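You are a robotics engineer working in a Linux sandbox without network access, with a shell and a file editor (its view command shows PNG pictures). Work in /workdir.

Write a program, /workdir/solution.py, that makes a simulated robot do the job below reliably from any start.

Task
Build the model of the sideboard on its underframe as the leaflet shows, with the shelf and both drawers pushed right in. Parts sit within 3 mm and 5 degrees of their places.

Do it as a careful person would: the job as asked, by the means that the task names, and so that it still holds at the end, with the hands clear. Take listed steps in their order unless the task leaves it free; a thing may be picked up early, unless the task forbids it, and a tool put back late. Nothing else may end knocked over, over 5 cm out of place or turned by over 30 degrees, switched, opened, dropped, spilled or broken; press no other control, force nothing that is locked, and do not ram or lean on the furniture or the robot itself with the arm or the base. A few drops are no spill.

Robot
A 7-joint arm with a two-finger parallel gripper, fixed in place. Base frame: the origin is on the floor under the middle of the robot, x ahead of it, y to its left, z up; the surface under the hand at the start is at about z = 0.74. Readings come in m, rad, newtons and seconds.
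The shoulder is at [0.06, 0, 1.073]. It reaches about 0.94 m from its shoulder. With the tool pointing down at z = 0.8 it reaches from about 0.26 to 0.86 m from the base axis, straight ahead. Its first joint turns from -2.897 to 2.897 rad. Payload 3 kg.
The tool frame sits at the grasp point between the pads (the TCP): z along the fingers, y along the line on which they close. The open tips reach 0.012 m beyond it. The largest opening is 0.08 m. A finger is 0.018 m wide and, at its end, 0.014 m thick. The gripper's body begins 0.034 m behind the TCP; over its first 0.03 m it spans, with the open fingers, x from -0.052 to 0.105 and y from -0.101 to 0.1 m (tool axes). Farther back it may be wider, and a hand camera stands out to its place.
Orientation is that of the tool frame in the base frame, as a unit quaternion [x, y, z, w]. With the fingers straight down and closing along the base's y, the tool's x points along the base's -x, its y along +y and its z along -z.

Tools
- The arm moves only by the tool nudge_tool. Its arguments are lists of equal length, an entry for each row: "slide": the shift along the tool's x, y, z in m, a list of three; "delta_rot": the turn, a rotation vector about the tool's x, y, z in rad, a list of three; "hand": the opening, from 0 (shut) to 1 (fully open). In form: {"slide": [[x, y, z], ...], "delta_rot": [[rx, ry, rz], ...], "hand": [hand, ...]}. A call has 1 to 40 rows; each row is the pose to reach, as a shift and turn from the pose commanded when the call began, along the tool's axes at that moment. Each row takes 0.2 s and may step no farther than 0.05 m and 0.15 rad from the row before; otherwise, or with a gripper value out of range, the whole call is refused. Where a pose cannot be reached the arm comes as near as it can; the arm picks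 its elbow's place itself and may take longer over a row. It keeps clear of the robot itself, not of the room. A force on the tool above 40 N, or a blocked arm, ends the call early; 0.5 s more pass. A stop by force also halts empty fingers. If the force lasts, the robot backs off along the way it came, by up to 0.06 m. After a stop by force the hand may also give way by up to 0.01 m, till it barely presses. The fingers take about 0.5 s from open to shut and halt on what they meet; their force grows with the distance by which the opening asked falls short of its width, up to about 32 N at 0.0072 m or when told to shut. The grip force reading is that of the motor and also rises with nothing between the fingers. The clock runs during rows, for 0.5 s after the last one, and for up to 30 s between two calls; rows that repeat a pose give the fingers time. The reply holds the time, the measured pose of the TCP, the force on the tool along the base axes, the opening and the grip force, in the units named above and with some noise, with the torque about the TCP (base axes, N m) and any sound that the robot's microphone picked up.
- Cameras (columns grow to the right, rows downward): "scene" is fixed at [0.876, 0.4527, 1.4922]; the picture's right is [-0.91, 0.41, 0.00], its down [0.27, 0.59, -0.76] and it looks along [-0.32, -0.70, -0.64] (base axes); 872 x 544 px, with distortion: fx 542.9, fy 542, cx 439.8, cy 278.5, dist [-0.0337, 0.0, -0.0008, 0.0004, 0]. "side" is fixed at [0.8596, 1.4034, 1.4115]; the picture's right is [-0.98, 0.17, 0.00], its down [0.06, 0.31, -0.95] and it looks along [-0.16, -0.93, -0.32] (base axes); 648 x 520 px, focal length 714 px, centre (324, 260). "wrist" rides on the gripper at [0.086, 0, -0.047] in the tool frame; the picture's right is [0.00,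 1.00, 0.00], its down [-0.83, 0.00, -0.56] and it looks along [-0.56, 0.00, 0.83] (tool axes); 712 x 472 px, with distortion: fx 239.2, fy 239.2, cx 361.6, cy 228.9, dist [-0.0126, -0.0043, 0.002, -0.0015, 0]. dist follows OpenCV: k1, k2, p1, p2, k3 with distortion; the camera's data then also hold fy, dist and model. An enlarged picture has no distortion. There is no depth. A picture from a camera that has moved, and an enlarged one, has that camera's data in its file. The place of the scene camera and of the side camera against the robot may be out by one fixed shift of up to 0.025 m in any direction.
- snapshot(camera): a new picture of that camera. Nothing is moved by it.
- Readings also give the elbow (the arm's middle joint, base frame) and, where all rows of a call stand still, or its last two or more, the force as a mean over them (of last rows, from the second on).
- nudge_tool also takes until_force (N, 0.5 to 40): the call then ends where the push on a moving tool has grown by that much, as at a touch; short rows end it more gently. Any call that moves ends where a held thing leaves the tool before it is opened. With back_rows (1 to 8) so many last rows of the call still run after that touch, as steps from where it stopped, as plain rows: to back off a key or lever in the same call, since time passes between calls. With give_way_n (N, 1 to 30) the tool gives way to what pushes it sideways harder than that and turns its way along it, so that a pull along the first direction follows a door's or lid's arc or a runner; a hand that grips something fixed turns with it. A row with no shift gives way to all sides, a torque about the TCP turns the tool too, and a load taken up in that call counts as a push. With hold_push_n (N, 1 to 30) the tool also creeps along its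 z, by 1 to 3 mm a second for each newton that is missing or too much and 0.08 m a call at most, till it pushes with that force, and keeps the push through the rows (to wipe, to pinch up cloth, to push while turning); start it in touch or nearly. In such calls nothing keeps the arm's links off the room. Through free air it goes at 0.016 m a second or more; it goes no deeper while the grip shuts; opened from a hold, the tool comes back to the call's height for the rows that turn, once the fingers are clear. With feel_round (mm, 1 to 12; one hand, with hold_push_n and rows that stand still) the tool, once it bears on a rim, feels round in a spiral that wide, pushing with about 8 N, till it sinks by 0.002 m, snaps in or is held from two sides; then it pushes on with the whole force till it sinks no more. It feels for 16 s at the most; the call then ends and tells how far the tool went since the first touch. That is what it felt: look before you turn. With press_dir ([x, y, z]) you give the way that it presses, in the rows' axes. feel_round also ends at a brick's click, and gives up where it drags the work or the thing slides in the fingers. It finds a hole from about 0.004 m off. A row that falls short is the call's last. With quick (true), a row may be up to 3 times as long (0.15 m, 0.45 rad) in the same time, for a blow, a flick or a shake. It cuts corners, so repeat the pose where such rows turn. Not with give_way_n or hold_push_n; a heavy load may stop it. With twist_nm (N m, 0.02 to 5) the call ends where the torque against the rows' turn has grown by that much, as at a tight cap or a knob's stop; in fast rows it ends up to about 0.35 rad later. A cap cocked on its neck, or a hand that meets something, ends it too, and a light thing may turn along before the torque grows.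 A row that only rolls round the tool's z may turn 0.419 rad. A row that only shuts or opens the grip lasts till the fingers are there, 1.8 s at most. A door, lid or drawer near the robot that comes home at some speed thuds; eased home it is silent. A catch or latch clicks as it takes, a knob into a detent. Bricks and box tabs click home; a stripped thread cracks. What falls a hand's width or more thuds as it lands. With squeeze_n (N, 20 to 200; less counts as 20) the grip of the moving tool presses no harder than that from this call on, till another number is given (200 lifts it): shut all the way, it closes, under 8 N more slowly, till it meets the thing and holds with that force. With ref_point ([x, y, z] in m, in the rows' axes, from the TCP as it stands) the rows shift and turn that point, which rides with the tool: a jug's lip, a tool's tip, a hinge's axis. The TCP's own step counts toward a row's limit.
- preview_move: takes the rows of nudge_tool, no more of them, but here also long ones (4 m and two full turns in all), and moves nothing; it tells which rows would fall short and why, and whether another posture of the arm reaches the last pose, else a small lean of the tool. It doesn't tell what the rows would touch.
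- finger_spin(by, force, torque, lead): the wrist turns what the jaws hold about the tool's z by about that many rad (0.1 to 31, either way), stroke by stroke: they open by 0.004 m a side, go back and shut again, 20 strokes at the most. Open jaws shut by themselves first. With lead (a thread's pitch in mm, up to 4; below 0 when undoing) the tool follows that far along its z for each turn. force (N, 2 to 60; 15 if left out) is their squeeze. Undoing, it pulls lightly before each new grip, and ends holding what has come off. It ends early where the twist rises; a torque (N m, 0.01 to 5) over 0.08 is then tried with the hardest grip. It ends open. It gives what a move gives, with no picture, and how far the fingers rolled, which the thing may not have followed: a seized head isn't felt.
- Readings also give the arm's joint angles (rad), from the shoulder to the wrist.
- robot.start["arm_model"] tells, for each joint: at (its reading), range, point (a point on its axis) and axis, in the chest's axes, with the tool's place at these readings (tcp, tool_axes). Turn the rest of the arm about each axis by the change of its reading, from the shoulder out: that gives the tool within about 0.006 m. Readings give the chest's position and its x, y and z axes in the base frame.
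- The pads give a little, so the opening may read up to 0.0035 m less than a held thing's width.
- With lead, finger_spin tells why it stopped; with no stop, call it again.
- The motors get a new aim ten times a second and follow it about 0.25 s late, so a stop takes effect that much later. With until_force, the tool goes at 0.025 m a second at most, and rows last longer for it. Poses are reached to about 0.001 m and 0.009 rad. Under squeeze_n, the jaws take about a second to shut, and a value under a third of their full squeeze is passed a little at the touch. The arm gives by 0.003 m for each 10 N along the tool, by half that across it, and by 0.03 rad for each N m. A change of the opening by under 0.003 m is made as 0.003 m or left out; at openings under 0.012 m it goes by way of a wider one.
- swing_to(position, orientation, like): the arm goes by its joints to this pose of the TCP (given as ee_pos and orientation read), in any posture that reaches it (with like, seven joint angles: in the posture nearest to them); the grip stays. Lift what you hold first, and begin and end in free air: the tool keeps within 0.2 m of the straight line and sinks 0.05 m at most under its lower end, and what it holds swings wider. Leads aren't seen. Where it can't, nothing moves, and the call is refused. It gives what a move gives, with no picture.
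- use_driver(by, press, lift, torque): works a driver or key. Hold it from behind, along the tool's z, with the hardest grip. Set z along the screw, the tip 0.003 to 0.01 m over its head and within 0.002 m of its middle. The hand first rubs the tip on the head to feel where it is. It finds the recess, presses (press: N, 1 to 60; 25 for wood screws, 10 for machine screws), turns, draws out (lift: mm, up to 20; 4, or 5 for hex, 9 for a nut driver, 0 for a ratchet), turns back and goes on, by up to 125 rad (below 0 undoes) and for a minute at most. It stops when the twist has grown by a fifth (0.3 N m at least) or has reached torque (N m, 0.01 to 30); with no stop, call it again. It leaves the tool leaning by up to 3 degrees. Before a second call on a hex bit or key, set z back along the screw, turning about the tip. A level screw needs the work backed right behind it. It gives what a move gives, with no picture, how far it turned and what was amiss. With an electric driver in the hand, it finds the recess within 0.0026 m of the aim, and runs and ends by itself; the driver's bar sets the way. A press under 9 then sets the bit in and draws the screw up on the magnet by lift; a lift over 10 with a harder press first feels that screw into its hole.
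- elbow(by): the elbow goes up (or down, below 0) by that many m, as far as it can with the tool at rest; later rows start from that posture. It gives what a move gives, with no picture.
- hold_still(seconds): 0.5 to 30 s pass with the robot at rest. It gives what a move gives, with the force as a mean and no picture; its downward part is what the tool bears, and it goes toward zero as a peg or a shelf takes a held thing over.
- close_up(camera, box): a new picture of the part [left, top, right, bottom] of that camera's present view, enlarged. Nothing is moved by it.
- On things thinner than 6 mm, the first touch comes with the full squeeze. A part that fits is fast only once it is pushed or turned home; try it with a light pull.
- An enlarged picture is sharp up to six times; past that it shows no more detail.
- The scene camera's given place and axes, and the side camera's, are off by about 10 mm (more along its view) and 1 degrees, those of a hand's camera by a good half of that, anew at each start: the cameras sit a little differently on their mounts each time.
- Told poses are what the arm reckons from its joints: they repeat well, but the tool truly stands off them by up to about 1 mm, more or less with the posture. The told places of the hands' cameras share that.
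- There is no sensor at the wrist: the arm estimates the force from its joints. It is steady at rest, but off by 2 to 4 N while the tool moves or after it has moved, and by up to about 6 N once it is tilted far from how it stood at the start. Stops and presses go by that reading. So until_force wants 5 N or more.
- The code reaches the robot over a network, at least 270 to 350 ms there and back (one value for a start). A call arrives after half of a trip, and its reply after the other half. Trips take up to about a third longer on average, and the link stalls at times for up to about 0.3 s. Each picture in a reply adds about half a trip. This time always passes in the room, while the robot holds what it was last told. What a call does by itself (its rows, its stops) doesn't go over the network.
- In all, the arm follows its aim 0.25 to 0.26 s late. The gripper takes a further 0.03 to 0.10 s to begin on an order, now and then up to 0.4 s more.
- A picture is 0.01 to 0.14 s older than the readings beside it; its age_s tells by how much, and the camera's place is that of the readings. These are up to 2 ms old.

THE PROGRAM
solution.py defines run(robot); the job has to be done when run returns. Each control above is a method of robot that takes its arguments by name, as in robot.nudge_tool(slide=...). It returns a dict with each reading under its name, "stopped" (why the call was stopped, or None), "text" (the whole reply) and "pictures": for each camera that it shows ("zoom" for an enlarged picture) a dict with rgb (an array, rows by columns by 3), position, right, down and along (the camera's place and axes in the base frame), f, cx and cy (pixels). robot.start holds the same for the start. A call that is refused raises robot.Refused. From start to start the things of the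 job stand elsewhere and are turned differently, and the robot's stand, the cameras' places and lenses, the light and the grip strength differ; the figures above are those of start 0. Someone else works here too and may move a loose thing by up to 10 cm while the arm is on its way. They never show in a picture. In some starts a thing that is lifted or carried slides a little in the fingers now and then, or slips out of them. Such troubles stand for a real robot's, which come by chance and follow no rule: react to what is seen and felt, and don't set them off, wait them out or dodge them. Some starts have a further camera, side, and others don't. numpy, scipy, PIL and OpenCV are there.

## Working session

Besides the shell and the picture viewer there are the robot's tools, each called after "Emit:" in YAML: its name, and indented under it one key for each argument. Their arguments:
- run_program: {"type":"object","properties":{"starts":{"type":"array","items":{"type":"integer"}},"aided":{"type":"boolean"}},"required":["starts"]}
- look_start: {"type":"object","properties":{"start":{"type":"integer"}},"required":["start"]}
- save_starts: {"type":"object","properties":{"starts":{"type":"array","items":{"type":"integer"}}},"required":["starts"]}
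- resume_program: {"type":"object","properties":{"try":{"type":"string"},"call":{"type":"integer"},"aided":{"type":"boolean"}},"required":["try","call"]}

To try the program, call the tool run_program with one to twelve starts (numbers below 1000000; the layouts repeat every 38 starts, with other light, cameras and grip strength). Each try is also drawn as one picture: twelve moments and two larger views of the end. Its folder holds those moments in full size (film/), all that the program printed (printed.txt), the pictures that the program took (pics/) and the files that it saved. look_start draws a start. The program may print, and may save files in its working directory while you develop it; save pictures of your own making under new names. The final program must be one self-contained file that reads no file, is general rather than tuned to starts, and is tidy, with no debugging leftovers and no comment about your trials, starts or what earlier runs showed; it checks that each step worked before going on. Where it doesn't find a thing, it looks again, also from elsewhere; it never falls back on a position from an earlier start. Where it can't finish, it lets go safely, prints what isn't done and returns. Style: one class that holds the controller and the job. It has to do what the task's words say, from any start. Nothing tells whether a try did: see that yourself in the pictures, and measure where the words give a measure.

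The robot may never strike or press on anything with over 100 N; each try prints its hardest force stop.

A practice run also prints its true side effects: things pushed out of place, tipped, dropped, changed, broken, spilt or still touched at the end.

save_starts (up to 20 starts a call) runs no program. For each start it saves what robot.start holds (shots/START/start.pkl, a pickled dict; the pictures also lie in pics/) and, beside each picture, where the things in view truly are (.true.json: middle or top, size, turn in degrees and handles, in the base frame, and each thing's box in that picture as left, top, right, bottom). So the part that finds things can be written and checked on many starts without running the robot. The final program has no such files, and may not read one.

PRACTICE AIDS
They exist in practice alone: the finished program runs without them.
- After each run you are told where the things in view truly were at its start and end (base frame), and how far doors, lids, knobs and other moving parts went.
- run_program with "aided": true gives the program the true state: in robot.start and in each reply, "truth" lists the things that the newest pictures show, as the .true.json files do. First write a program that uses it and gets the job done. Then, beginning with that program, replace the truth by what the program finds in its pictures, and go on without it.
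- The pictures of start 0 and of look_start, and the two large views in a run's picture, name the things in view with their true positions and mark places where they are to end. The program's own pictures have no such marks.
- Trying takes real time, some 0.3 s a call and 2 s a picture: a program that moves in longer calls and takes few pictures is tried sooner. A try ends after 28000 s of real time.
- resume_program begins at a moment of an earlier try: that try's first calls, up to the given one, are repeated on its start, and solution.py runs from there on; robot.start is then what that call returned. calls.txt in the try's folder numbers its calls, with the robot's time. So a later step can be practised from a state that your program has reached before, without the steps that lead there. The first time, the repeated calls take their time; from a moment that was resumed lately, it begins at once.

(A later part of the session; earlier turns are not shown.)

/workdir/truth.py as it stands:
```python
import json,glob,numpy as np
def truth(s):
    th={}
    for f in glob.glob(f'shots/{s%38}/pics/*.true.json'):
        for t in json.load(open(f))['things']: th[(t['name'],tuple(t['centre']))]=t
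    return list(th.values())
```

```bash
cd /workdir && cat src/65_handle.py
```

```text
    # ------------------------------------------------------------ handling

    def effort(self, tool, opening, *without):
        """Near zero where the arm gets to this pose with ease and the hand has room, above one where not."""
        table = flat(0, 0, self.table), np.array([box(3000, 3000, (-600, -4))])
        hands = [(shifted(tool, UP * height), hand_boxes(opening)) for height in (0, 0.04)]
        room = clearance(hands, self.solids(*without) + [ROBOT_COLUMN, table], 0.02)
        return (max(strain(tool), strain(shifted(tool, UP * 0.07)), 0.3 * cramp(to_polar(tool))) + 0.03 * abs(to_polar(tool)[3])
                + max(0, 4 * MM - room) / (2 * MM) + 0.1 * (1 - room / 0.02))

    def take(self, part, grip):
        """Look at a part from above its grip, close on it and lift it; tells whether that worked."""
        base = part.base or part
        self.opening = grip.opening
        goal = part.pose @ grip.pose
        self.travel(within_reach(shifted(goal, UP * 0.07)), goal, within_reach(shifted(goal, UP * 0.08)))
        view = self.look(apply(base.pose, SHAPES[base.kind].points) if base is not part else None)
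        if not self.locate(view, base):
            self.seek(base)
            return False
        if base is not part:
            loose = 10 * part.handled
            spread = np.array([0.3 + 0.1 * loose, 2, 0.2, 2, 4 + 10 * loose, 4 + loose]) * MM
            part.pose = self.measure([view], part, spread, (MM, 0, 0, 0, 0.17, 0) if loose else None).pose
        goal = part.pose @ grip.pose
        depth = apply(part.pose, corners(SHAPES[part.kind]))[:, 2].max() - goal[2, 3] + 0.015
        self.line(shifted(goal, UP * (depth + 4 * MM)))
        if self.line(goal, 4 * MM, until_force=9):
            self.set_hand(0)
            if abs(self.reply["gripper_width"] - grip.width + 1.5 * MM) < 2.6 * MM:
                off = inv(self.tool()) @ goal
                self.hold = pose(off[:3, 3] * (1, 0, 1), rotvec(off) * (0, 1, 0)) @ inv(grip.pose)
                self.held, self.grip, part.base = part, grip, None
                self.line(within_reach(shifted(self.aim, UP * 0.05)), 0.012)
                self.measure_hold(self.look())
                if base is part:
                    self.make_room()
                return True
            self.set_hand(grip.opening)
        self.line(within_reach(shifted(self.aim, UP * 0.05)))
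        return False

    def make_room(self):
        """Take the part in the hand a little aside if it hangs close beside something."""
        def room(tool):
            return clearance(placed(SHAPES[self.held.kind], tool @ self.hold) + [(tool, hand_boxes(WIDEST))], others, 0.02)

        others = self.solids()
        if room(self.aim) < 8 * MM:
            self.line(max((shifted(self.aim, way) for way in 7 * np.c_[TAPS[5:], np.zeros(8)]), key=room), 0.005)

    def has_slid(self):
        """Is the part in the hand far from where it was gripped?"""
        return apart(SHAPES[self.held.kind], self.hold, inv(self.grip.pose)) > 8 * MM

    def carrying(self, where):
        """The tool pose that puts the part in the hand at this pose."""
        return where @ inv(self.hold)

    def sight(self, base, seat, aside, *then):
        """From beside the seat, see both the part in the hand and the thing that is to take it."""
        for _ in range(3):
            self.travel(self.carrying(base.pose @ shifted(seat, aside)), *[self.carrying(base.pose @ shifted(seat, way)) for way in then])
            view = self.look()
            self.measure_hold(view)
            if self.locate(view, base):
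                return
            self.seek(base)
        raise Stuck(f"the {base.kind} can't be made out")

    def steady(self, goal):
        """Go to the goal, and turn off it and back till the tool's attitude is right for the part in it."""
        self.line(goal)
        levers = apply(self.hold, corners(SHAPES[self.held.kind]))
        for _ in range(4):
            error = rotvec(inv(goal) @ self.tool())
            if norm(np.cross(error, levers)).max() < 0.65 * MM:
                break
            self.send([goal @ pose(turn=-error / norm(error) * 0.012)] + [goal] * 2)

    def height_over(self, target):
        """How far the part in the hand has still to sink, at its highest corner."""
        points = corners(SHAPES[self.held.kind])
        return (apply(self.tool() @ self.hold, points) - apply(target, points))[:, 2].max()

    def enter(self, target, rim):
        """Tap round till the part is past a rim of its seat; gives where the seat proved to be."""
        def over(spot, height):
            return self.carrying(shifted(spot, UP * (rim + height)))

        if not self.line(over(target, 3 * MM), 8 * MM, 0, until_force=9):
            return None
        self.steady(over(target, 2.5 * MM))
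        for x, y in TAPS:
            spot = target @ flat(x, y)
            lift = [over(spot, 2 * MM)] * 3 if x or y else []
            self.send(lift + [over(spot, height * MM) for height in (0.5, -1.5, -3, -3)], free=False)
            log('     TAP %s rim %.1f at %.1f %.1f left %.1f' % (self.held.kind, rim / MM, x / MM, y / MM, (self.height_over(target) - rim) / MM))  #DEV
            if self.height_over(target) < rim - 1.4 * MM:
                return spot
        return None

    def lower(self, base, seat, rims, aside, rest=0.0):
        """Lower the part in the hand into its seat and let go; tells whether it went in.

        rims are the heights (mm) over the seat at which it has to find its way, rest where it is let go.
        """
        part, rest = self.held, (rest + 0.3) * MM
        for _ in range(3):
            self.sight(base, seat, np.add(aside, (0, 0, rims[0] + 28)) * MM, UP * (rims[0] + 25) * MM, 0 * UP, UP * 0.07)
            target = base.pose @ seat
            self.line(self.carrying(shifted(target, UP * (rims[0] + 25) * MM)), 0.025, 0)
            for rim in rims:
                target = self.enter(target, rim * MM)
                if target is None:
                    break
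            else:
                self.line(self.carrying(shifted(target, UP * rest)), 2 * MM, free=False, until_force=8)
                if "board" in part.kind:
                    self.measure_hold(self.look())
                log('     LEFT %.1f' % ((self.height_over(target) - rest) / MM))  #DEV
                if self.height_over(target) < rest + (1.6 if base is self.model else 8) * MM:
                    self.let_go(base, seat)
                    return True
            self.line(shifted(self.aim, UP * (rims[0] * MM + 0.02 - self.height_over(base.pose @ seat))), 0.01, free=False)
        return False

    def let_go(self, base=None, seat=None, away=UP * 0.07):
        part = self.held
        part.pose, part.base, part.seat = self.tool() @ self.hold, base, seat
        self.held = None
        if base is self.model and part.kind in PANELS:
            self.cage()
        self.set_hand(self.grip.opening)
        self.line(within_reach(shifted(self.aim, away)), 0.015)

    def cage(self):
        """Keep the fingers close beside a panel, without holding it, till it stands at rest."""
        self.set_hand(8.5 * MM)
        self.send([self.aim] * 4, free=False)

    def sits_well(self, part, spread, search):
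        """Look at a part that was let go and tell whether it is in its seat."""
        view = self.look()
        part.pose = part.base.pose @ part.seat
        self.locate(view, part.base)
        fit = self.measure([view], part, np.array(spread) * MM, np.array(search) * MM)
        off = unseated(SHAPES[part.kind], fit.pose, part.pose)
        log('     SITS %s off %.1f sup %.2f' % (part.kind, off / MM, fit.support))  #DEV
        if off > 2.2 * MM:
            part.pose = fit.pose
        return fit.support > 0.5 and off <= 2.2 * MM

    def free_spot(self, solids, tools, *spots):
        """A pose on the table, its y about away from the robot, with room for these solids and easy for these tool poses."""
        bare = np.uint8(height_map(self.solids() + [ROBOT_COLUMN], 0) == 0)
        room = np.minimum(cv2.distanceTransform(bare, cv2.DIST_L2, 5) * MAP_CELL, self.ground + 0.03)
        spots = np.array([*spots] + [flat(*from_polar(bearing, distance, 0)[:2, 3], self.table, bearing - np.pi / 2 + yaw)
                                     for bearing in to_polar(self.model.pose)[0] + np.arange(-1, 1.01, 0.08)
                                     for distance in np.arange(0.37, 0.72, 0.03) for yaw in (0, -0.4, 0.4)])
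        merits = (np.minimum(room[cells_of(carried(filling(solids, 0.02), spots))].min(1), 0.07)
                  - 0.02 * norm(spots[:, :3, 3] - self.aim[:3, 3]) - 0.05 * np.abs(norm(spots[:, :2, 3] - SHOULDER[:2]) - 0.53))
        return spots[max(np.argsort(merits)[-100:], key=lambda k: merits[k] - 0.06 * sum(self.effort(spots[k] @ tool, WIDEST) for tool in tools))]

    def free_slot(self):
        """The best rack and seat in it for the part in the hand, if the hand can put it into one."""
        def effort(rack, seat):
            return self.effort(self.carrying(rack.pose @ seat), self.grip.opening)

        kind = self.held.kind
        slots = [(rack, in_slot(k) @ turn) for rack in self.things if kind in RACK_CONTENTS.get(rack.kind, ())
                 or kind in PANELS and rack.kind in RACK_CONTENTS
                 for k in range(6) if all(abs(other.seat[0, 3] - RACK_SLOTS[k] * MM) > 0.01 for other in self.members(rack))
                 for turn in (EYE, HALF_TURN)]
        return min((slot for slot in slots if effort(*slot) < 1.2), default=None,
                   key=lambda slot: effort(*slot) + 8 * slot[1][0, 3] + (kind not in RACK_CONTENTS[slot[0].kind]))

    def set_down(self):
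        """Put the part in the hand away: a plate into a rack where the hand can, anything else on the table."""
        part, slot = self.held, self.free_slot()
        part.handled = True
        if slot and self.lower(*slot, (22,), (0, 0, 0)):
            part.pose = part.base.pose @ part.seat
            return
        rest = min(lying(part.kind), key=lambda rest: self.carrying(rest)[2, 2])

        def tool_on(spot):
            tool = self.carrying(spot @ rest)
            lowest = filling([(tool, hand_boxes(WIDEST))], 1)[:, 2].min()
            return shifted(tool, UP * (0.3 * MM + max(0, spot[2, 3] - lowest)))

        grips = drawer_grips(28) if part.kind == "drawer" else []
        spot = self.free_spot([(rest, SHAPES[part.kind].hull[None])], [tool_on(EYE)] + [grip.pose for grip in grips],
                              *[part.home] * ("board" in part.kind))
        self.travel(within_reach(shifted(tool_on(spot), UP * 0.04)), tool_on(spot))
        self.measure_hold(self.look())
        self.line(shifted(tool_on(spot), UP * 0.012))
        if not self.line(tool_on(spot), 3 * MM, free=False, until_force=7) and self.aim[2, 3] > tool_on(spot)[2, 3] + 4 * MM:
            self.line(tool_on(spot), 3 * MM, free=False, until_force=12)
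        self.let_go()
        part.pose = spot @ rest

    def bring_near(self, part):
        """Move a part that can't be gripped as its seat asks to a place where it can."""
        def effort(where, grip):
            return self.effort(where @ grip.pose, grip.opening, part)

        where, grip = min(itertools.product([part.pose @ turn for turn in like_poses(part.kind)], spare_grips(part.kind)),
                          key=lambda option: effort(*option) + 0.5 * (1 + option[1].pose[2, 2]) + 0.2 * (option[1].width < 0.01))
        log('NOTE near effort %.2f' % effort(where, grip), pv(grip.pose), to_polar(where @ grip.pose))  #DEV
        if effort(where, grip) > 2:
            raise Stuck(f"the hand has no room to take the {part.kind}")
        part.pose = where
        if self.take(part, grip):
            self.set_down()
```

```bash
cd /workdir && cat src/70_job.py src/80_run.py src/90_dev.py
```

```text
    # ------------------------------------------------------------ the steps of the leaflet

    def mount(self, kind, seats, grips, put_in, prepare=None):
        """Fetch a part of this kind and put it into one of the seats, anew if it doesn't sit well."""
        def effort(part, grip):
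            return self.effort(part.pose @ grip.pose, grip.opening, part)

        def trouble(part, seat, grip):
            tool = self.model.pose @ seat @ grip.pose
            polar = to_polar(tool)
            return (effort(part, grip) + to_polar(part.pose)[1] + strain(tool) + 0.05 * abs(polar[3])
                    + 0.2 * cramp(polar - (0, 0.1, 0, 0, 0, 0)))

        parts = [part for part in self.all_of(kind) if part.base is not self.model]
        for _ in range(14):
            part, seat, grip = min(itertools.product(parts, seats, grips), key=lambda option: trouble(*option))
            parts, misplaced, origin = [part], part.base is self.model, (part.base, part.pose)
            log('MOUNT', kind, 'effort %.2f' % effort(part, grip), 'polar', to_polar(part.pose @ grip.pose))  #DEV
            if misplaced and effort(part, grip) > 3:
                if kind in self.inspect():
                    break
                return
            try:
                if effort(part, grip) > (2 if part.handled else 1.2) and not misplaced:
                    self.bring_near(part)
                    continue
                if prepare and not misplaced:
                    prepare()
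                if self.take(part, grip) and not (misplaced or self.has_slid()) and put_in(part, seat):
                    return
                if self.held:
                    self.set_down()
            except Lost:
                if self.recover(part, *origin, seat):
                    return
        raise Stuck(f"a {kind} could not be put in")

    def recover(self, part, base, origin, seat):
        """Find a part that has slipped out of the fingers; tells whether it fell into its seat."""
        self.ck('lost')  #DEV
        shape, seated = SHAPES[part.kind], self.model.pose @ seat
        part.handled = False
        self.set_hand(self.grip.opening)
        self.line(within_reach(shifted(self.aim, UP * 0.07)))
        self.seek(part, *[where for where in (origin, seated) if norm((where - part.pose)[:2, 3]) < 0.05])
        if apart(shape, part.pose, seated) < 2.2 * MM:
            part.base, part.seat, part.pose = self.model, seat, seated
        elif base is not self.model and apart(shape, part.pose, origin) < 4 * MM:
            part.base = base
        return part.base is self.model

    def fit_board(self, kind, y):
        """The second board of a pair is let go early, since the first is in the fingers' way."""
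        top, second = kind == "top board", y < 0
        seats = [at_mm(0, y, 133, yaw) for yaw in (0, 180)] if top else [at_mm(0, y, 36, 180 * second)]
        depth = 4.5 if second else 9

        def put_in(part, seat):
            return (self.lower(self.model, seat, (10.5 if top else 8,), (0, -95 - y, 0), depth + 0.3 if second else 0)
                    and self.sits_well(part, (0.5, 0.5, 2, 10, 10, 4), (0, 0, 6, 0, 40, 0)))
        self.mount(kind, seats, board_grips(depth, 17 if top and not second else 0), put_in, (lambda: self.right_panels(y)) if top else None)

    def fit_upright(self, kind, x, yaws):
        def put_in(part, seat):
            return (self.lower(self.model, seat, (10.5,), (-11 if x > 0 else 11, 0, 0))
                    and self.sits_well(part, (0.5, 0.5, 1, 5, 15, 10), (0, 0, 0, 0, 80, 0)))
        self.mount(kind, [at_mm(x, 0, 36.5, yaw) for yaw in yaws], face_grips(kind), put_in)

    def fit_panel(self, kind, x, y):
        def stands(part):
            return self.sits_well(part, (0.5, 0.7, 1, 5, 15, 6), (0, 0, 0, 0, 130, 0))

        def put_in(part, seat):
            if not self.lower(self.model, seat, (92, 6), (0, -np.sign(y) * 11, 0)):
                return False
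            if stands(part):
                return True
            self.stand_up(part)
            return stands(part)
        self.mount(kind, [at_mm(x, y, 41, yaw) for yaw in (90, -90)], face_grips(kind), put_in)

    def stand_up(self, panel):
        """Bring a panel that leans in its groove upright between the fingers."""
        log('NOTE stand up', panel.kind, pv(inv(self.model.pose @ panel.seat) @ panel.pose))  #DEV
        grip = min((panel.seat @ tool_at(0, 0, 90, yaw) for yaw in (90, -90)), key=lambda grip: abs(to_polar(self.model.pose @ grip)[3] - 0.5))
        self.opening = 0.034
        self.travel(shifted(self.model.pose @ grip, UP * 0.06), self.model.pose @ grip)
        self.locate(self.look(), self.model)
        self.line(shifted(self.model.pose @ grip, UP * 0.025))
        if self.line(self.model.pose @ grip, 4 * MM, until_force=6):
            for opening in (0.028, 0.022, 0.016):
                self.set_hand(opening)
            self.cage()
            self.set_hand(0.014)
        self.line(shifted(self.aim, UP * 0.06), 0.015)

    def right_panels(self, y):
        """See to it that the panels on this side of the model stand straight, as the top board's groove asks."""
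        panels = [part for part in self.members(self.model) if part.kind in PANELS and part.seat[1, 3] * y > 0]
        for _ in range(4):
            for part in panels:
                part.pose = self.model.pose @ part.seat
            view = self.view_model(tool_at(0, 1.7 * y + 20, 250, 90))
            fits = [self.measure([view], part, np.array([0.5, 0.7, 1, 5, 15, 6]) * MM, (0, 0, 0, 0, 0.13, 0)) for part in panels]
            leaning = [part for part, fit in zip(panels, fits) if apart(SHAPES[part.kind], fit.pose, part.pose) > 2.5 * MM]
            log('NOTE panels', ' '.join('%.1f/%.2f' % (apart(SHAPES[part.kind], fit.pose, part.pose) / MM, fit.support) for part, fit in zip(panels, fits)))  #DEV
            if not leaning:
                return
            for part in leaning:
                self.stand_up(part)
        raise Stuck("the panels don't stand straight")

    def level_shelf(self):
        """Rest the shelf's far edge on the table and sink the hand, so that the shelf swings up in the fingers."""
        spot = self.free_spot([(EYE, np.array([box(90, (-70, 35), 1)]))], [tool_at(0, -45, 28, 90)]) @ at_mm(0, 30, 0)
        pivot, hand = (inv(self.hold) @ SHELF_PIVOT)[:3, 3], (spot @ tool_at(0, 0, 0, 90))[:3, :3]

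        def shelf_at(slope):
            return spot @ pose(turn=(-slope, 0, 0)) @ at_mm(0, 0, 2.5) @ SHELF_LEVEL

        slopes = np.linspace(np.arcsin(-self.hold[2, 2]), np.radians(17), 16)
        rows = [pose(apply(shelf_at(slope), pivot), hand) @ inv(SHELF_PIVOT) for slope in slopes]
        self.travel(shifted(rows[0], UP * 0.03), rows[0], rows[-1], shifted(rows[-1], UP * 0.05))
        self.line(shifted(rows[0], UP * 2 * MM), 5 * MM, until_force=8)
        self.send(rows + rows[-1:], free=False)
        self.hold = inv(self.tool()) @ shelf_at(slopes[-1])
        self.line(shifted(self.aim, UP * 0.05), 0.012)
        self.measure_hold(self.look())

    def shove(self, view, point):
        """How far the model has been pushed back or tipped at this point of it."""
        fit = self.measure([view], self.model, np.array([1 * MM, 4 * MM, 1 * MM, 0.03, 0.002, 0.02]), (0, 5 * MM, 0, 0.04, 0, 0), whole=True)
        return apply(inv(self.model.pose) @ fit.pose, point)[1] - point[1]

    def slide_in(self, seat, slack):
        """Slide the part in the hand into its bay, slack mm over its seat, as far as the hand can go, and let go."""
        def before(way):
            return self.carrying(self.model.pose @ shifted(seat, (0.7 * aside, -way, 0.7 * up + slack * MM)))

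        self.sight(self.model, seat, (0, -BAY_DEPTH - 0.026, 0), (0, -0.02, 0), (0, -0.045, 0.025))
        for up, aside in TAPS[:9]:
            self.line(before(BAY_DEPTH + 7 * MM), 5 * MM)
            view = self.look()
            self.measure_hold(view, far=False)
            self.locate(view, self.model)
            self.steady(before(BAY_DEPTH + 3 * MM))
            self.line(before(BAY_DEPTH - 4 * MM), 2 * MM, free=False)
            view, hold = self.look(), self.hold
            self.measure_hold(view, far=False)
            shove = self.shove(view, seat[:3, 3] * (1, 0, 1) - (0, 0.045, 0))
            log('     SLIDE at %.1f %.1f shove %.1f held %.1f' % (aside / MM, up / MM, shove / MM, apart(SHAPES[self.held.kind], hold, self.hold) / MM))  #DEV
            if shove < 1.5 * MM and apart(SHAPES[self.held.kind], hold, self.hold) < 2 * MM:
                break
        else:
            self.line(before(BAY_DEPTH + 0.025), 5 * MM)
            return False
        others, fingers = self.solids(), hand_boxes(WIDEST)
        way = next((way for way in np.arange(20, 60) * MM if clearance([(before(way), fingers)], others) > 2 * MM), 0.06)
        log('     way %.1f' % (way / MM))  #DEV
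        self.line(before(way), 4 * MM, free=False, until_force=10)
        self.let_go(self.model, seat, self.model.pose[:3, :3] @ (0, -0.025, 0.025))
        return True

    def view_model(self, tool, points=None):
        """Look at the model from this pose in its frame, and bring it up to date."""
        for _ in range(3):
            self.travel(within_reach(self.model.pose @ tool))
            view = self.look(None if points is None else apply(self.model.pose, points))
            if self.locate(view, self.model):
                return view
            self.seek(self.model)
        raise Stuck("the model can't be made out")

    def sticks_out(self, part):
        """How far the shelf or a drawer stands out of its bay, as seen from above."""
        part.pose = self.model.pose @ part.seat
        view = self.view_model(tool_at(BAYS[2], -14, 190, 90), filling([(EYE, np.array([box((-50, 128), (-60, -30), (30, 144))]))], 1))
        along = np.abs(part.seat[1, :3])
        fit = self.measure([view], part, np.r_[0.5 * MM + 4 * MM * along, 0.01, 0.01, 0.01], np.r_[6 * MM * along, 0, 0, 0])
        log('     WAY %.2f %s' % (fit.support, pv(inv(self.model.pose) @ fit.pose @ inv(part.seat))))  #DEV
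        return (part.seat - inv(self.model.pose) @ fit.pose)[1, 3] if fit.support > 0.45 else 0.012

    def push_home(self, part, point, lean):
        """Push a part right in with the tips of the shut fingers at this point of it (mm), watching the model."""
        spot = apply(part.seat, np.array(point) * MM)

        def before(way):
            return self.model.pose @ flat(*spot - (0, way, 0)) @ tool_at(0, 0, 0, 90, -lean) @ at_mm(9, 0, -12)

        self.opening = 0
        left = (part.seat - inv(self.model.pose) @ part.pose)[1, 3]
        for beyond in (0.7, 1.5, 2.3):
            self.travel(before(left + 0.022), before(0))
            self.locate(self.look(), self.model)
            self.line(before(left + 0.014))
            for way in np.linspace(left, -beyond * MM, 2 + int(abs(left) / (7 * MM)))[1:]:
                self.line(before(way), 2.5 * MM, free=False, until_force=12)
                part.pose = self.model.pose @ shifted(part.seat, (0, -way, 0))
                if way > 0 and self.shove(self.look(), spot) > 2.5 * MM:
                    log('NOTE shoved at %.1f' % (way / MM))  #DEV
                    break
            self.ext(apply(self.model.pose, spot), 0.1)  #DEV
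            self.line(before(way + 6 * MM), 2 * MM, 0, free=False)
            self.line(before(way + 0.028))
            left = way if way > 6 * MM else self.sticks_out(part)
            if left < (1.4 if beyond < 2 else 3) * MM:
                return True
        raise Stuck(f"the {part.kind} doesn't go right in")

    def fit_shelf(self):
        def put_in(part, seat):
            self.level_shelf()
            self.ck('shelf level')  #DEV
            return self.slide_in(seat, 0.3) and self.push_home(part, (1.6, 0, 80.5), 24)
        self.mount("shelf", [at_mm(BAYS[2], 36.15, 89.2) @ SHELF_LEVEL], SHELF_GRIPS, put_in)

    def fit_drawer(self, z, grips, lean):
        def put_in(part, seat):
            return self.slide_in(seat, 0.7) and self.push_home(part, KNOB[:3, 3] / MM, lean)
        self.mount("drawer", [at_mm(BAYS[2], -3.85, z)], grips, put_in)

    def steps(self):
        """The leaflet's steps in their order: a name, a method and its arguments."""
        sides = (("back", 22.5), ("front", -22.5))
        return ([(f"{side} bottom board", self.fit_board, "bottom board", y) for side, y in sides]
                + [("grooved upright", self.fit_upright, "grooved upright", STATIONS[k], [yaw]) for k, yaw in ((2, 180), (3, 0))]
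                + [("upright", self.fit_upright, "upright", STATIONS[k], (0, 180)) for k in (1, 0, 4)]
                + [("back panel", self.fit_panel, f"{size} panel", x, 38.65) for size, x in zip(("wide", "narrow", "narrow", "wide"), BAYS)]
                + [("door", self.fit_panel, "door", x, -38.65) for x in BAYS[::3]]
                + [(f"{side} top board", self.fit_board, "top board", y) for side, y in sides]
                + [("shelf", self.fit_shelf), ("lower drawer", self.fit_drawer, 47, drawer_grips(28), 33),
                   ("upper drawer", self.fit_drawer, 91.9, drawer_grips(22, 8), 15)])

    def inspect(self):
        """The kinds of the parts that a look over the whole model shows out of place."""
        for part in self.members(self.model):
            part.pose = self.model.pose @ part.seat
        views = [self.view_model(tool_at(x, -40, 215, 90)) for x in (-70, 70)]
        fits = [(part, self.measure(views, part, np.array([1, 1, 1, 10, 10, 10]) * MM, np.array([4, 4, 4, 0, 0, 0]) * MM))
                for part in self.members(self.model)]
        log('NOTE inspect', ' '.join('%.1f/%.2f/%d' % (apart(SHAPES[part.kind], part.pose, fit.pose) / MM, fit.support, fit.count) for part, fit in fits))  #DEV
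        return [part.kind for part, fit in fits if fit.count > 100 and (fit.support < 0.35 or unseated(SHAPES[part.kind], fit.pose, part.pose) > 3 * MM)]

    def withdraw(self):
        """Put down what the hand holds, and take it clear of everything."""
        with suppress(Stuck, Lost, self.robot.Refused):
            if self.held:
                self.set_down()
        with suppress(Stuck, Lost, self.robot.Refused):
            if self.held:
                self.line(shifted(self.aim, UP * (self.table - self.aim[2, 3])), 5 * MM, free=False, until_force=6)
                self.let_go()
            self.travel(from_polar(to_polar(self.aim)[0], 0.42, 1.08))

    def build(self):
        """Do the whole job, and say what is left of it."""
        steps = self.steps()
        try:
            self.survey()
            while self.done < len(steps):
                name, method, *arguments = steps[self.done]
                log('STEP', self.done, name)  #DEV
                method(*arguments)
                self.done += 1
                self.ck('done %d' % self.done)  #DEV
            amiss = self.inspect()
            print(f"All parts are put in, but these seem out of place: {', '.join(amiss)}." if amiss else "The sideboard is built.")
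        except (Stuck, self.robot.Refused) as trouble:
            print(f"Stopped: {trouble}. Not done: {', '.join(step[0] for step in steps[self.done:]) or 'the last check'}.")
        self.withdraw()


def run(robot):
    Sideboard(robot).build()
import pickle, time, traceback, os
np.set_printoptions(suppress=True, precision=2, linewidth=200)
LOG = open('log.txt', 'w')
def log(*a):
    print(*a, file=LOG, flush=True)
def pv(a):
    return '[%s | %s]' % (' '.join('%.2f' % v for v in a[:3, 3] * 1e3), ' '.join('%.1f' % v for v in rotvec(a) * 1e3))
class Spy:
    def __init__(s, robot, n): s.r = robot; s.n = n; s.start = robot.start; s.Refused = robot.Refused
    def __getattr__(s, name):
        def call(**kw):
            r = getattr(s.r, name)(**kw); s.n += 1
            return r
        return call
def overlay(v, items, name):
    im = np.ascontiguousarray(v.image[..., ::-1].clip(0, 255).astype(np.uint8))
    for pts, col in items:
        for u in project(v, pts):
            if abs(u).max() < 1e4: cv2.circle(im, tuple((u * 16).astype(int)), 10, col, -1, cv2.LINE_AA, 4)
    cv2.imwrite(name, im, [cv2.IMWRITE_JPEG_QUALITY, 90])
_fit = fit_pose
def fit_pose(views, shape, where, others, spread, expected=None):
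    r = _fit(views, shape, where, others, spread, expected)
    if len(views) == 1 and r.count and hasattr(views[0], 'marks'):
        views[0].marks.append((apply(r.pose, shape.points[r.detail[0][0][1]]), [(0, 255, 0), (255, 0, 255), (0, 255, 255), (255, 255, 0)][len(views[0].marks) % 4]))
    return r
class Dev(Sideboard):
    last = None; resumed = False
    def survey(s):
        if s.model is None: super().survey(); s.ck('surveyed')
    def flush(s):
        if s.last is not None and s.last.marks: overlay(s.last, s.last.marks, 'fit%04d.jpg' % s.last.n)
    def look(s, points=None):
        s.flush(); v = super().look(points); v.marks = []; v.n = s.robot.n; s.last = v
        log('%4d look f%.0f off %s' % (s.robot.n, v.fx, pv(inv(s.tool()) @ v.tool)))
        return v
    def send(s, rows, free=True, **o):
        if not rows: return True
        g = rows[-1]; r = super().send(rows, free, **o); p = s.reply
        rel = pv(inv(s.model.pose) @ s.tool() @ s.hold) if s.held and norm((s.tool() - s.model.pose)[:2, 3]) < 0.25 else ''
        e = s.tool(); F = p.get('mean force', p['force'])
        log('%4d t%.0f send n%d %s err %s F%s q%s w%.1f %s %s' % (s.robot.n, p['time'], len(rows), o or '', pv(pose(e[:3, 3] - g[:3, 3], e[:3, :3] @ g[:3, :3].T)), list(F), ','.join('%.1f' % v for v in p['joint angles']), p['gripper_width'] * 1e3, rel, p['stopped'] or ('' if r else 'MISS')))
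        extra = [k for k in p if k not in KEYS]
        if extra: log('      ', {k: p[k] for k in extra})
        return r
    def measure(s, views, thing, *a, **k):
        r = super().measure(views, thing, *a, **k)
        log('     measure %s%s sup %.2f n%d d %s doubt %s' % (thing.kind, '+' if k.get('whole') or (len(a) > 2 and a[2]) else '', r.support, r.count, pv(inv(thing.pose) @ r.pose), r.doubt * 1e3))
        return r
    def measure_hold(s, view, *a, **k):
        h = s.hold; r = super().measure_hold(view, *a, **k)
        log('     hold sup %.2f w%d d(tool) %s doubt %s' % (r.support, r.worth, pv(s.hold @ inv(h)), r.doubt * 1e3))
        return r
    def ck(s, label=''):
        d = {k: v for k, v in vars(s).items() if k not in ('robot', 'last')}
        d['reply'] = {k: v for k, v in s.reply.items() if k != 'pictures'}
        d['lens'] = SimpleNamespace(**{**vars(s.lens), 'image': np.zeros((472, 712, 1), np.uint8)})
        pickle.dump(d, open('ck%04d.pkl' % s.robot.n, 'wb')); log('CK', s.robot.n, label, 'real %.0f' % (time.time() - T0))
    def ext(s, P, size, cam='scene'):
        pic = s.fixed.get(cam)
        if pic is None: return
        d = np.array(P) - pic['position']; z = d @ pic['along']; u = pic['f'] * d @ pic['right'] / z + pic['cx']; v = pic['f'] * d @ pic['down'] / z + pic['cy']; w = pic['f'] * size / z
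        try: s.robot.close_up(camera=cam, box=[int(max(0, u - w)), int(max(0, v - w * .62)), int(min(u + w, 2 * pic['cx'] - 20)), int(min(v + w * .62, 2 * pic['cy'] - 20))])
        except s.robot.Refused as e: log('ext refused', e)
KEYS = {'stops so far', 'stopped', 'text', 'time', 'ee_pos', 'orientation', 'force', 'torque', 'gripper_width', 'finger_force', 'joint angles', 'elbow', 'chest position', 'chest axes', 'pictures', 'mean force', 'truth', "joints allow a turn about the tool's z of"}
T0 = time.time()
def run(robot):
    if robot.start['time'] > 1:
        import glob
        cks = [(f, pickle.load(open(f, 'rb'))) for f in sorted(glob.glob('/workdir/runs/*/ck*.pkl'), reverse=True)]
        f, d = min(cks, key=lambda c: norm(np.subtract(c[1]['reply']['ee_pos'], robot.start['ee_pos'])) + 1e-4 * abs(c[1]['reply']['time'] - robot.start['time']))
        log('resumed', f)
        job = Dev.__new__(Dev); vars(job).update(d); job.robot = Spy(robot, int(f[-8:-4])); job.resumed = True
        job.arm = make_arm(pickle.load(open('/workdir/shots/0/start.pkl', 'rb'))) if not hasattr(job, 'arm') else job.arm
        for t in job.things: t.handled = getattr(t, 'handled', False)
        if job.ground.shape[-1] == 2: job.ground = depth_map(job.ground[:, 0])
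    else:
        job = Dev(Spy(robot, 0)); job.fixed = {k: {a: b for a, b in p.items() if a != 'rgb'} for k, p in robot.start['pictures'].items()}
    try:
        main(job)
    except Exception:
        log(traceback.format_exc()); print(traceback.format_exc()[-600:])
    job.flush(); log('END real %.0f' % (time.time() - T0))
```

```bash
cd /workdir && cat x/full.py brief.sh bl.sh dev.py sim.py && ls runs/030_start16 | head -50
```

```text
def main(s):
    s.build()
    s.ext(s.model.pose[:3,3]+[0,0,0.08],0.22)
#!/bin/bash
# brief.sh runs/019_start0 [from-step]
grep -E "STEP|TAP|LEFT|SITS|MOUNT|MISS|END|SLID|WAY| way|LOST|CYCLE|NOTE" $1/log.txt | cut -c1-130 | sed -e 's/^ *//; s/ *polar \[.*\]//' | paste -sd'~' | sed -e 's/~STEP/\nSTEP/g; s/~CYCLE/\nCYCLE/g' | sed -E 's/TAP [a-z ]*rim/T/g; s/ at 0.0 0.0 left//g; s/MOUNT [a-z ]*effort/e/g; s/SITS [a-z ]*off/off/g; s/\.0 / /g' | tail -n +$((${2:-0}+1)) | cut -c1-${3:-500}
#!/bin/bash
# bl.sh RUN from to : compact log lines
sed -n "$2,$3p" runs/$1/log.txt | grep -v "kept\|look f" | sed -E 's/doubt.*//; s/ +/ /g; s/\{.until_force.: ([0-9]+)\}/uf\1/; s/ send / /; s/measure //; s/underframe/uf/' | cut -c1-${4:-170}
import pickle,sys,glob,time,json
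exec(compile(''.join(open(f).read() for f in sorted(glob.glob('/workdir/src/[0-8]*.py'))),'src','exec'))
log=print
from mont import mont
from truth import truth
np.set_printoptions(suppress=True,precision=2,linewidth=200)
def surveys():
    return {int(f.split('start')[1].split('/')[0]):f for f in sorted(glob.glob('runs/00[89]*/survey.pkl'))}
def middle(s):
    sc=pickle.load(open(f'shots/{s%38}/start.pkl','rb'))['pictures']['scene']; q=sc['position']+sc['along']*(0.74-sc['position'][2])/sc['along'][2]
    return from_polar(np.arctan2(q[1],q[0]-.06),0.45,0)[:3,3]
def draw(v,items,scale=1,col=(0,255,0)):
    im=cv2.resize(v.image[...,::-1].clip(0,255).astype(np.uint8),None,fx=scale,fy=scale,interpolation=cv2.INTER_CUBIC)
    for sh,w,oth in items:
        for u in project(v,apply(w,sh.points[visible_edges(v,sh,w,oth)])):
            cv2.circle(im,tuple((((u+0.5)*scale-0.5)*16).astype(int)),12,col,-1,cv2.LINE_AA,4)
    return im
def load_pics(run):
    out=[]
    for f in sorted(glob.glob(f'runs/{run}/pics/*.json')):
        if 'true' in f: continue
        d=json.load(open(f)); d['file']=f[:-5]+'.png'; out.append(d)
    return out
def get_pic(d):
    p={k:(np.array(v) if isinstance(v,list) else v) for k,v in d.items()}; p['rgb']=cv2.imread(d['file'])[...,::-1]; return p
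def job_at(f):
    j=Sideboard.__new__(Sideboard); vars(j).update(pickle.load(open(f,'rb'))); return j
def pv(a):
    return '[%s | %s]' % (' '.join('%.2f' % v for v in a[:3, 3] * 1e3), ' '.join('%.1f' % v for v in rotvec(a) * 1e3))
def view_at(run,n,j,opening):
    f=glob.glob(f'runs/{run}/pics/{n:03d}_*.json'); f=[x for x in f if 'true' not in x and ('wrist' in x or 'zoom' in x)][0]
    d=json.load(open(f)); d['file']=f[:-5]+'.png'
    return make_view(get_pic(d),opening,j.correction)
def ck_of(run,label):
    n=[int(l.split()[1]) for l in open(f'runs/{run}/log.txt') if l.startswith('CK') and label+' real' in l][-1]
    return job_at(f'runs/{run}/ck{n:04d}.pkl')
# kinematic dry run of the whole job with perfect vision
exec(open('dev.py').read())
import os
def layout(s):
    for pat in ('026','028','029','030','031','032'):
        r=f'{pat}_start{s}'
        if os.path.exists(f'runs/{r}/log.txt') and 'surveyed' in open(f'runs/{r}/log.txt').read():
            return ck_of(r,'surveyed')
    if os.path.exists(f'v/things{s}.pkl'):
        j=ck_of('026_start0' if os.path.exists('runs/026_start0') else '026_start1','surveyed'); j.things=pickle.load(open(f'v/things{s}.pkl','rb'))
        for t in j.things: t.eased=None
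        j.model=j.all_of('underframe')[0]
        if j.model.pose[:3,1]@(j.model.pose[:3,3]-SHOULDER)<0: j.model.pose=j.model.pose@HALF_TURN
        j.ground=depth_map(np.vstack([apply(t.pose,corners(SHAPES[t.kind]))[:,:2] for t in j.things if t.kind!='leaflet']))
        return j
class Refused(Exception): pass
class Mock:
    Refused=Refused
    def __init__(s,job,q): s.j=job; s.q=np.array([q],float); s.cmd=job.tool(); s.w=0.08; s.rows=0; s.sw=0; s.notes=[]; s.trace=[]; s.grab=None
    def reply(s,T):
        return {'ee_pos':list(T[:3,3]-s.j.offset),'orientation':list(Rotation.from_matrix(T[:3,:3]).as_quat()),'joint angles':list(s.q[0]),'gripper_width':s.w,'stopped':None,'force':[0,0,0],'time':0}
    def nudge_tool(s,slide,delta_rot,hand,**o):
        j=s.j; base=j.aim; prev=EYE; worst=(1,0); room=(1,0)
        s.w=max(hand[-1]*.08, s.grab.width-.0015) if s.grab and hand[-1]==0 else hand[-1]*.08
        if hand[-1]>0 and not j.held and not j.taking: s.grab=None
        obs=j.solids(*j.ignore) if j.travelling else None
        for a,b in zip(slide,delta_rot):
            st=pose(a,b); d=inv(prev)@st; prev=st
            assert norm(d[:3,3])<=0.05 and norm(rotvec(d))<=0.15,(d,j.done)
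            T=base@st; s.q=follow(j.arm,s.q,T)[0]; s.rows+=1
            pl,_,P,A=arm_at(j.arm,s.q); m=np.minimum(s.q-j.arm.ends[0],j.arm.ends[1]-s.q)[0]
            bar=norm(np.stack([P[0,5],P[0,6],(P[0,6]+pl[0])/2])[:,None]-(SHOULDER+np.array([[-.1],[0],[.1]])*A[0,1])).min()
            if m.min()<0.05: s.note('lim q%d'%(m.argmin()+1),m.min())
            if bar<0.17: s.note('bar',bar)
            if norm(P[0,3,:2]-MAST)<0.12: s.note('mast',norm(P[0,3,:2]-MAST))
            if norm(pl[0]-T[:3,3])>0.002: s.note('reach',-norm(pl[0]-T[:3,3]))
            if obs is not None:
                c=clearance([(T,hand_boxes(s.w))]+(placed(SHAPES[j.held.kind],T@j.hold) if j.held else []),obs)
                if c<0.008: s.note('room',c)
            elif not j.held or 1:
                c=clearance([(T,hand_boxes(s.w)[6:])],j.solids()+[(flat(0,0,j.table),np.array([box(3000,3000,(-100,0))]))])
                if c<0.002: s.note('HAND',c)
            s.trace.append((j.done,T,j.held and (j.held.kind,T@j.hold)))
        if j.verbose and j.done in j.verbose: print(j.done,j.where,len(slide),'polar',to_polar(T),'q',s.q[0],file=sys.stderr)
        return s.reply(T)
    def note(s,what,v):
        k=(s.j.done,what,s.j.where)
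        for n in s.notes:
            if n[0]==k: n[1]=min(n[1],v); return
        s.notes.append([k,v])
    def swing_to(s,position,orientation,like):
        s.q=np.array([like]); s.sw+=1
        if s.j.verbose and s.j.done in s.j.verbose: print('   swivel',s.q[0],file=sys.stderr)
        return s.reply(s.j.tool())
class Sim(Sideboard):
    travelling=False; ignore=(); taking=False; where=''
    def survey(s): pass
    def look(s,points=None): return None
    def locate(s,v,b): return True
    def measure(s,views,thing,*a,**k): return SimpleNamespace(pose=thing.pose,support=1,worth=100,count=100)
    def measure_hold(s,v,*a,**k): pass
    def ck(s,l=''): pass
    def ext(s,*a): pass
    def shove(s,*a): return 0
    def travel(s,*a):
        s.travelling=True; s.where='T>'+sys._getframe(1).f_code.co_name; super().travel(*a); s.travelling=False
    def send(s,rows,free=True,**o):
        if not s.travelling:
            f=sys._getframe(1)
            while f.f_code.co_name in('line','set_hand','steady','enter'): f=f.f_back
            s.where=f.f_code.co_name
        return super().send(rows,free,**o)
    def take(s,part,grip):
        s.robot.grab=grip; s.taking=True; r=super().take(part,grip); s.taking=False; return r
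    def bring_near(s,part):
        s.near.append(part.kind); return super().bring_near(part)
def simulate(n,verbose=(),quiet=True):
    global log
    j0=layout(n)
    if j0 is None: return None
    j=Sim.__new__(Sim); vars(j).update(vars(j0)); j.near=[]; j.verbose=verbose
    if not hasattr(j,'arm'): j.arm=make_arm(pickle.load(open('shots/0/start.pkl','rb')))
    for t in j.things: t.handled=False; t.home=t.pose
    if j.ground.shape[-1]==2: j.ground=depth_map(j.ground[:,0])
    j.aim=j.tool(); j.robot=Mock(j,j.reply['joint angles'])
    log=(lambda *a:None) if quiet else print
    t=time.time()
    import io,contextlib
    with contextlib.redirect_stdout(io.StringIO() if quiet else sys.stdout) as out: j.build()
    print(n,'done',j.done,'rows',j.robot.rows,'swivels',j.robot.sw,'t %.0f'%(time.time()-t),j.near,out.getvalue()[:70].strip() if quiet and j.done<18 else '',' '.join('%d:%s@%s=%.3f'%(*k,v) for k,v in j.robot.notes),flush=True)
    return j
if __name__=='__main__':
    for n in (map(int,sys.argv[1].split(',')) if len(sys.argv)>1 else range(38)): simulate(n,[int(a) for a in sys.argv[2:]])
calls.txt
ck0018.pkl
ck0039.pkl
ck0063.pkl
ck0081.pkl
ck0098.pkl
ck0115.pkl
ck0132.pkl
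ck0149.pkl
ck0172.pkl
ck0196.pkl
ck0219.pkl
ck0241.pkl
ck0264.pkl
ck0288.pkl
ck0310.pkl
ck0356.pkl
ck0368.pkl
film
film.png
fit0020.jpg
fit0025.jpg
fit0027.jpg
fit0036.jpg
fit0039.jpg
fit0043.jpg
fit0048.jpg
fit0050.jpg
fit0060.jpg
fit0063.jpg
fit0065.jpg
fit0070.jpg
fit0073.jpg
fit0081.jpg
fit0083.jpg
fit0088.jpg
fit0090.jpg
fit0098.jpg
fit0100.jpg
fit0105.jpg
fit0107.jpg
fit0115.jpg
fit0117.jpg
fit0122.jpg
fit0124.jpg
fit0132.jpg
fit0134.jpg
fit0139.jpg
fit0141.jpg
fit0149.jpg
```

```bash
cd /workdir && for r in 14 23 29 16 18 33 7 25; do echo "== $r"; grep -n -E "LOST|NOTE|STEP|Trace" runs/030_start$r/log.txt | grep -v STEP | cut -c1-200 | tail -12; done
```

```text
== 14
188:LOST stopped in row 11: the held thing left the tool; the commanded pose is now the measured one
201:NOTE seek upright 0.90 [408.05 833.12 743.28 | 1236.5 1191.1 -1236.2]
203:NOTE near effort 3.81 [-8.80 0.00 106.30 | 2221.4 0.0 2221.4] [ 1.13  0.8   0.75  0.41 -0.   -0.  ]
== 23
321:LOST stopped in row 7: the held thing left the tool; the commanded pose is now the measured one
334:NOTE seek wide panel 0.77 [419.06 555.89 759.79 | -1772.2 1119.9 2206.0]
336:NOTE near effort 2.23 [-9.80 0.00 76.00 | 0.0 1570.8 0.0] [1.11 0.67 0.77 1.42 0.13 0.48]
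== 29
461:LOST stopped in row 18: the held thing left the tool; the commanded pose is now the measured one
474:NOTE seek door 0.96 [707.04 64.39 742.74 | 1264.5 1172.2 -1265.7]
476:NOTE near effort 16.45 [-9.80 0.00 76.00 | 2221.4 0.0 2221.4] [-0.02  0.64  0.75  1.51 -0.    0.  ]
== 16
534:NOTE panels 0.7/0.94 0.6/0.87 0.4/0.56 0.6/0.94
579:NOTE panels 0.3/0.89 5.3/0.72
580:NOTE stand up door [0.00 -0.00 -0.00 | 0.0 -0.0 0.0]
600:NOTE panels 0.3/0.90 0.7/0.88
760:NOTE seek underframe 0.66 [497.02 -405.69 739.96 | -1.7 -0.0 -2219.4]
770:NOTE seek underframe 0.67 [496.88 -405.68 739.89 | -2.6 -0.5 -2220.3]
804:NOTE seek underframe 0.38 [490.16 -401.24 739.99 | 1.6 0.4 903.7]
814:NOTE seek underframe 0.39 [490.03 -401.08 739.88 | 2.7 2.5 902.9]
== 18
396:NOTE near effort 0.82 [0.00 0.00 88.00 | 3114.7 -0.0 410.1] [-0.52  0.81  0.84  3.62  0.12 -0.23]
555:NOTE panels 0.6/0.93 1.1/0.60 0.2/0.79 0.1/0.89
600:NOTE panels 0.4/0.92 0.3/0.95
663:NOTE inspect 0.4/0.80/769 5.1/0.94/53 1.2/0.80/609 1.0/0.86/822 1.0/0.83/225 2.3/0.74/289 0.8/0.76/263 1.5/0.81/201 1.3/0.91/149 1.0/0.99/42 0.4/0.97/63 6.9/0.00/0 6.9/0.00/0 6.9/0.00/0 6.9/0.00/0
== 33
102:NOTE seek bottom board 0.91 [388.32 -181.49 768.58 | 34.6 -106.5 1021.5]
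477:NOTE near effort 1.16 [0.00 0.00 88.00 | 3093.9 -0.0 545.5] [-0.75  0.83  0.84  3.76  0.2  -0.29]
641:NOTE panels 0.5/0.90 0.7/0.67 0.3/0.97 0.5/0.94
659:NOTE swivel refused [ 1.46 -0.48 -1.44  2.98 -1.17  0.52 -0.46]
660:NOTE swivel refused [ 1.46 -0.48 -1.44  2.98 -1.17  0.52 -0.46]
661:NOTE swivel refused [ 1.46 -0.48 -1.44  2.98 -1.17  0.52 -0.46]
685:NOTE panels 0.6/0.94 0.8/0.64 0.5/0.97 0.5/0.96
724:NOTE panels 0.5/0.91 1.1/0.64 0.3/0.96 0.4/0.94
746:NOTE swivel refused [ 1.46 -0.5  -1.44  2.98 -1.17  0.55 -0.45]
747:NOTE swivel refused [ 1.46 -0.5  -1.44  2.98 -1.17  0.55 -0.45]
748:NOTE swivel refused [ 1.46 -0.5  -1.44  2.98 -1.17  0.55 -0.45]
772:NOTE panels 0.5/0.91 1.0/0.63 0.1/0.96 0.4/0.94
== 7
527:NOTE panels 0.4/0.97 0.6/0.61 0.2/0.83 0.3/0.96
572:NOTE panels 0.5/0.96 0.4/0.94
769:NOTE near effort 0.07 [-18.00 38.00 33.00 | 3141.6 -0.0 0.0] [-0.56  0.53  0.77 -0.71 -0.   -0.  ]
== 25
364:NOTE near effort 1.50 [0.00 0.00 88.00 | 3114.7 -0.0 410.1] [ 0.16  0.82  0.84  3.89  0.18 -0.19]
442:NOTE near effort 1.43 [0.00 0.00 88.00 | 3067.1 -0.0 680.0] [ 0.19  0.84  0.84  3.87  0.29 -0.33]
610:NOTE panels 0.7/0.84 0.9/0.64 0.5/0.85 0.3/0.89
656:NOTE panels 0.3/0.95 0.5/0.94
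768:NOTE near effort 0.06 [0.00 -25.00 33.00 | 2221.4 -2221.4 -0.0] [ 0.21  0.67  0.77  1.87  0.   -0.  ]
861:NOTE near effort 0.02 [0.00 25.00 33.00 | 2031.6 -2031.6 358.2] [ 1.01  0.63  0.77  0.59 -0.19  0.29]
965:NOTE inspect 1.5/0.80/592 5.7/0.92/52 1.5/0.86/609 1.3/0.89/843 0.8/0.82/236 1.8/0.84/210 1.0/0.83/188 1.2/0.86/198 0.6/0.94/120 1.5/0.84/83 0.6/0.97/85 4.4/0.90/109 0.7/0.00/0 0.7/0.99/3 6.9/0.00
```

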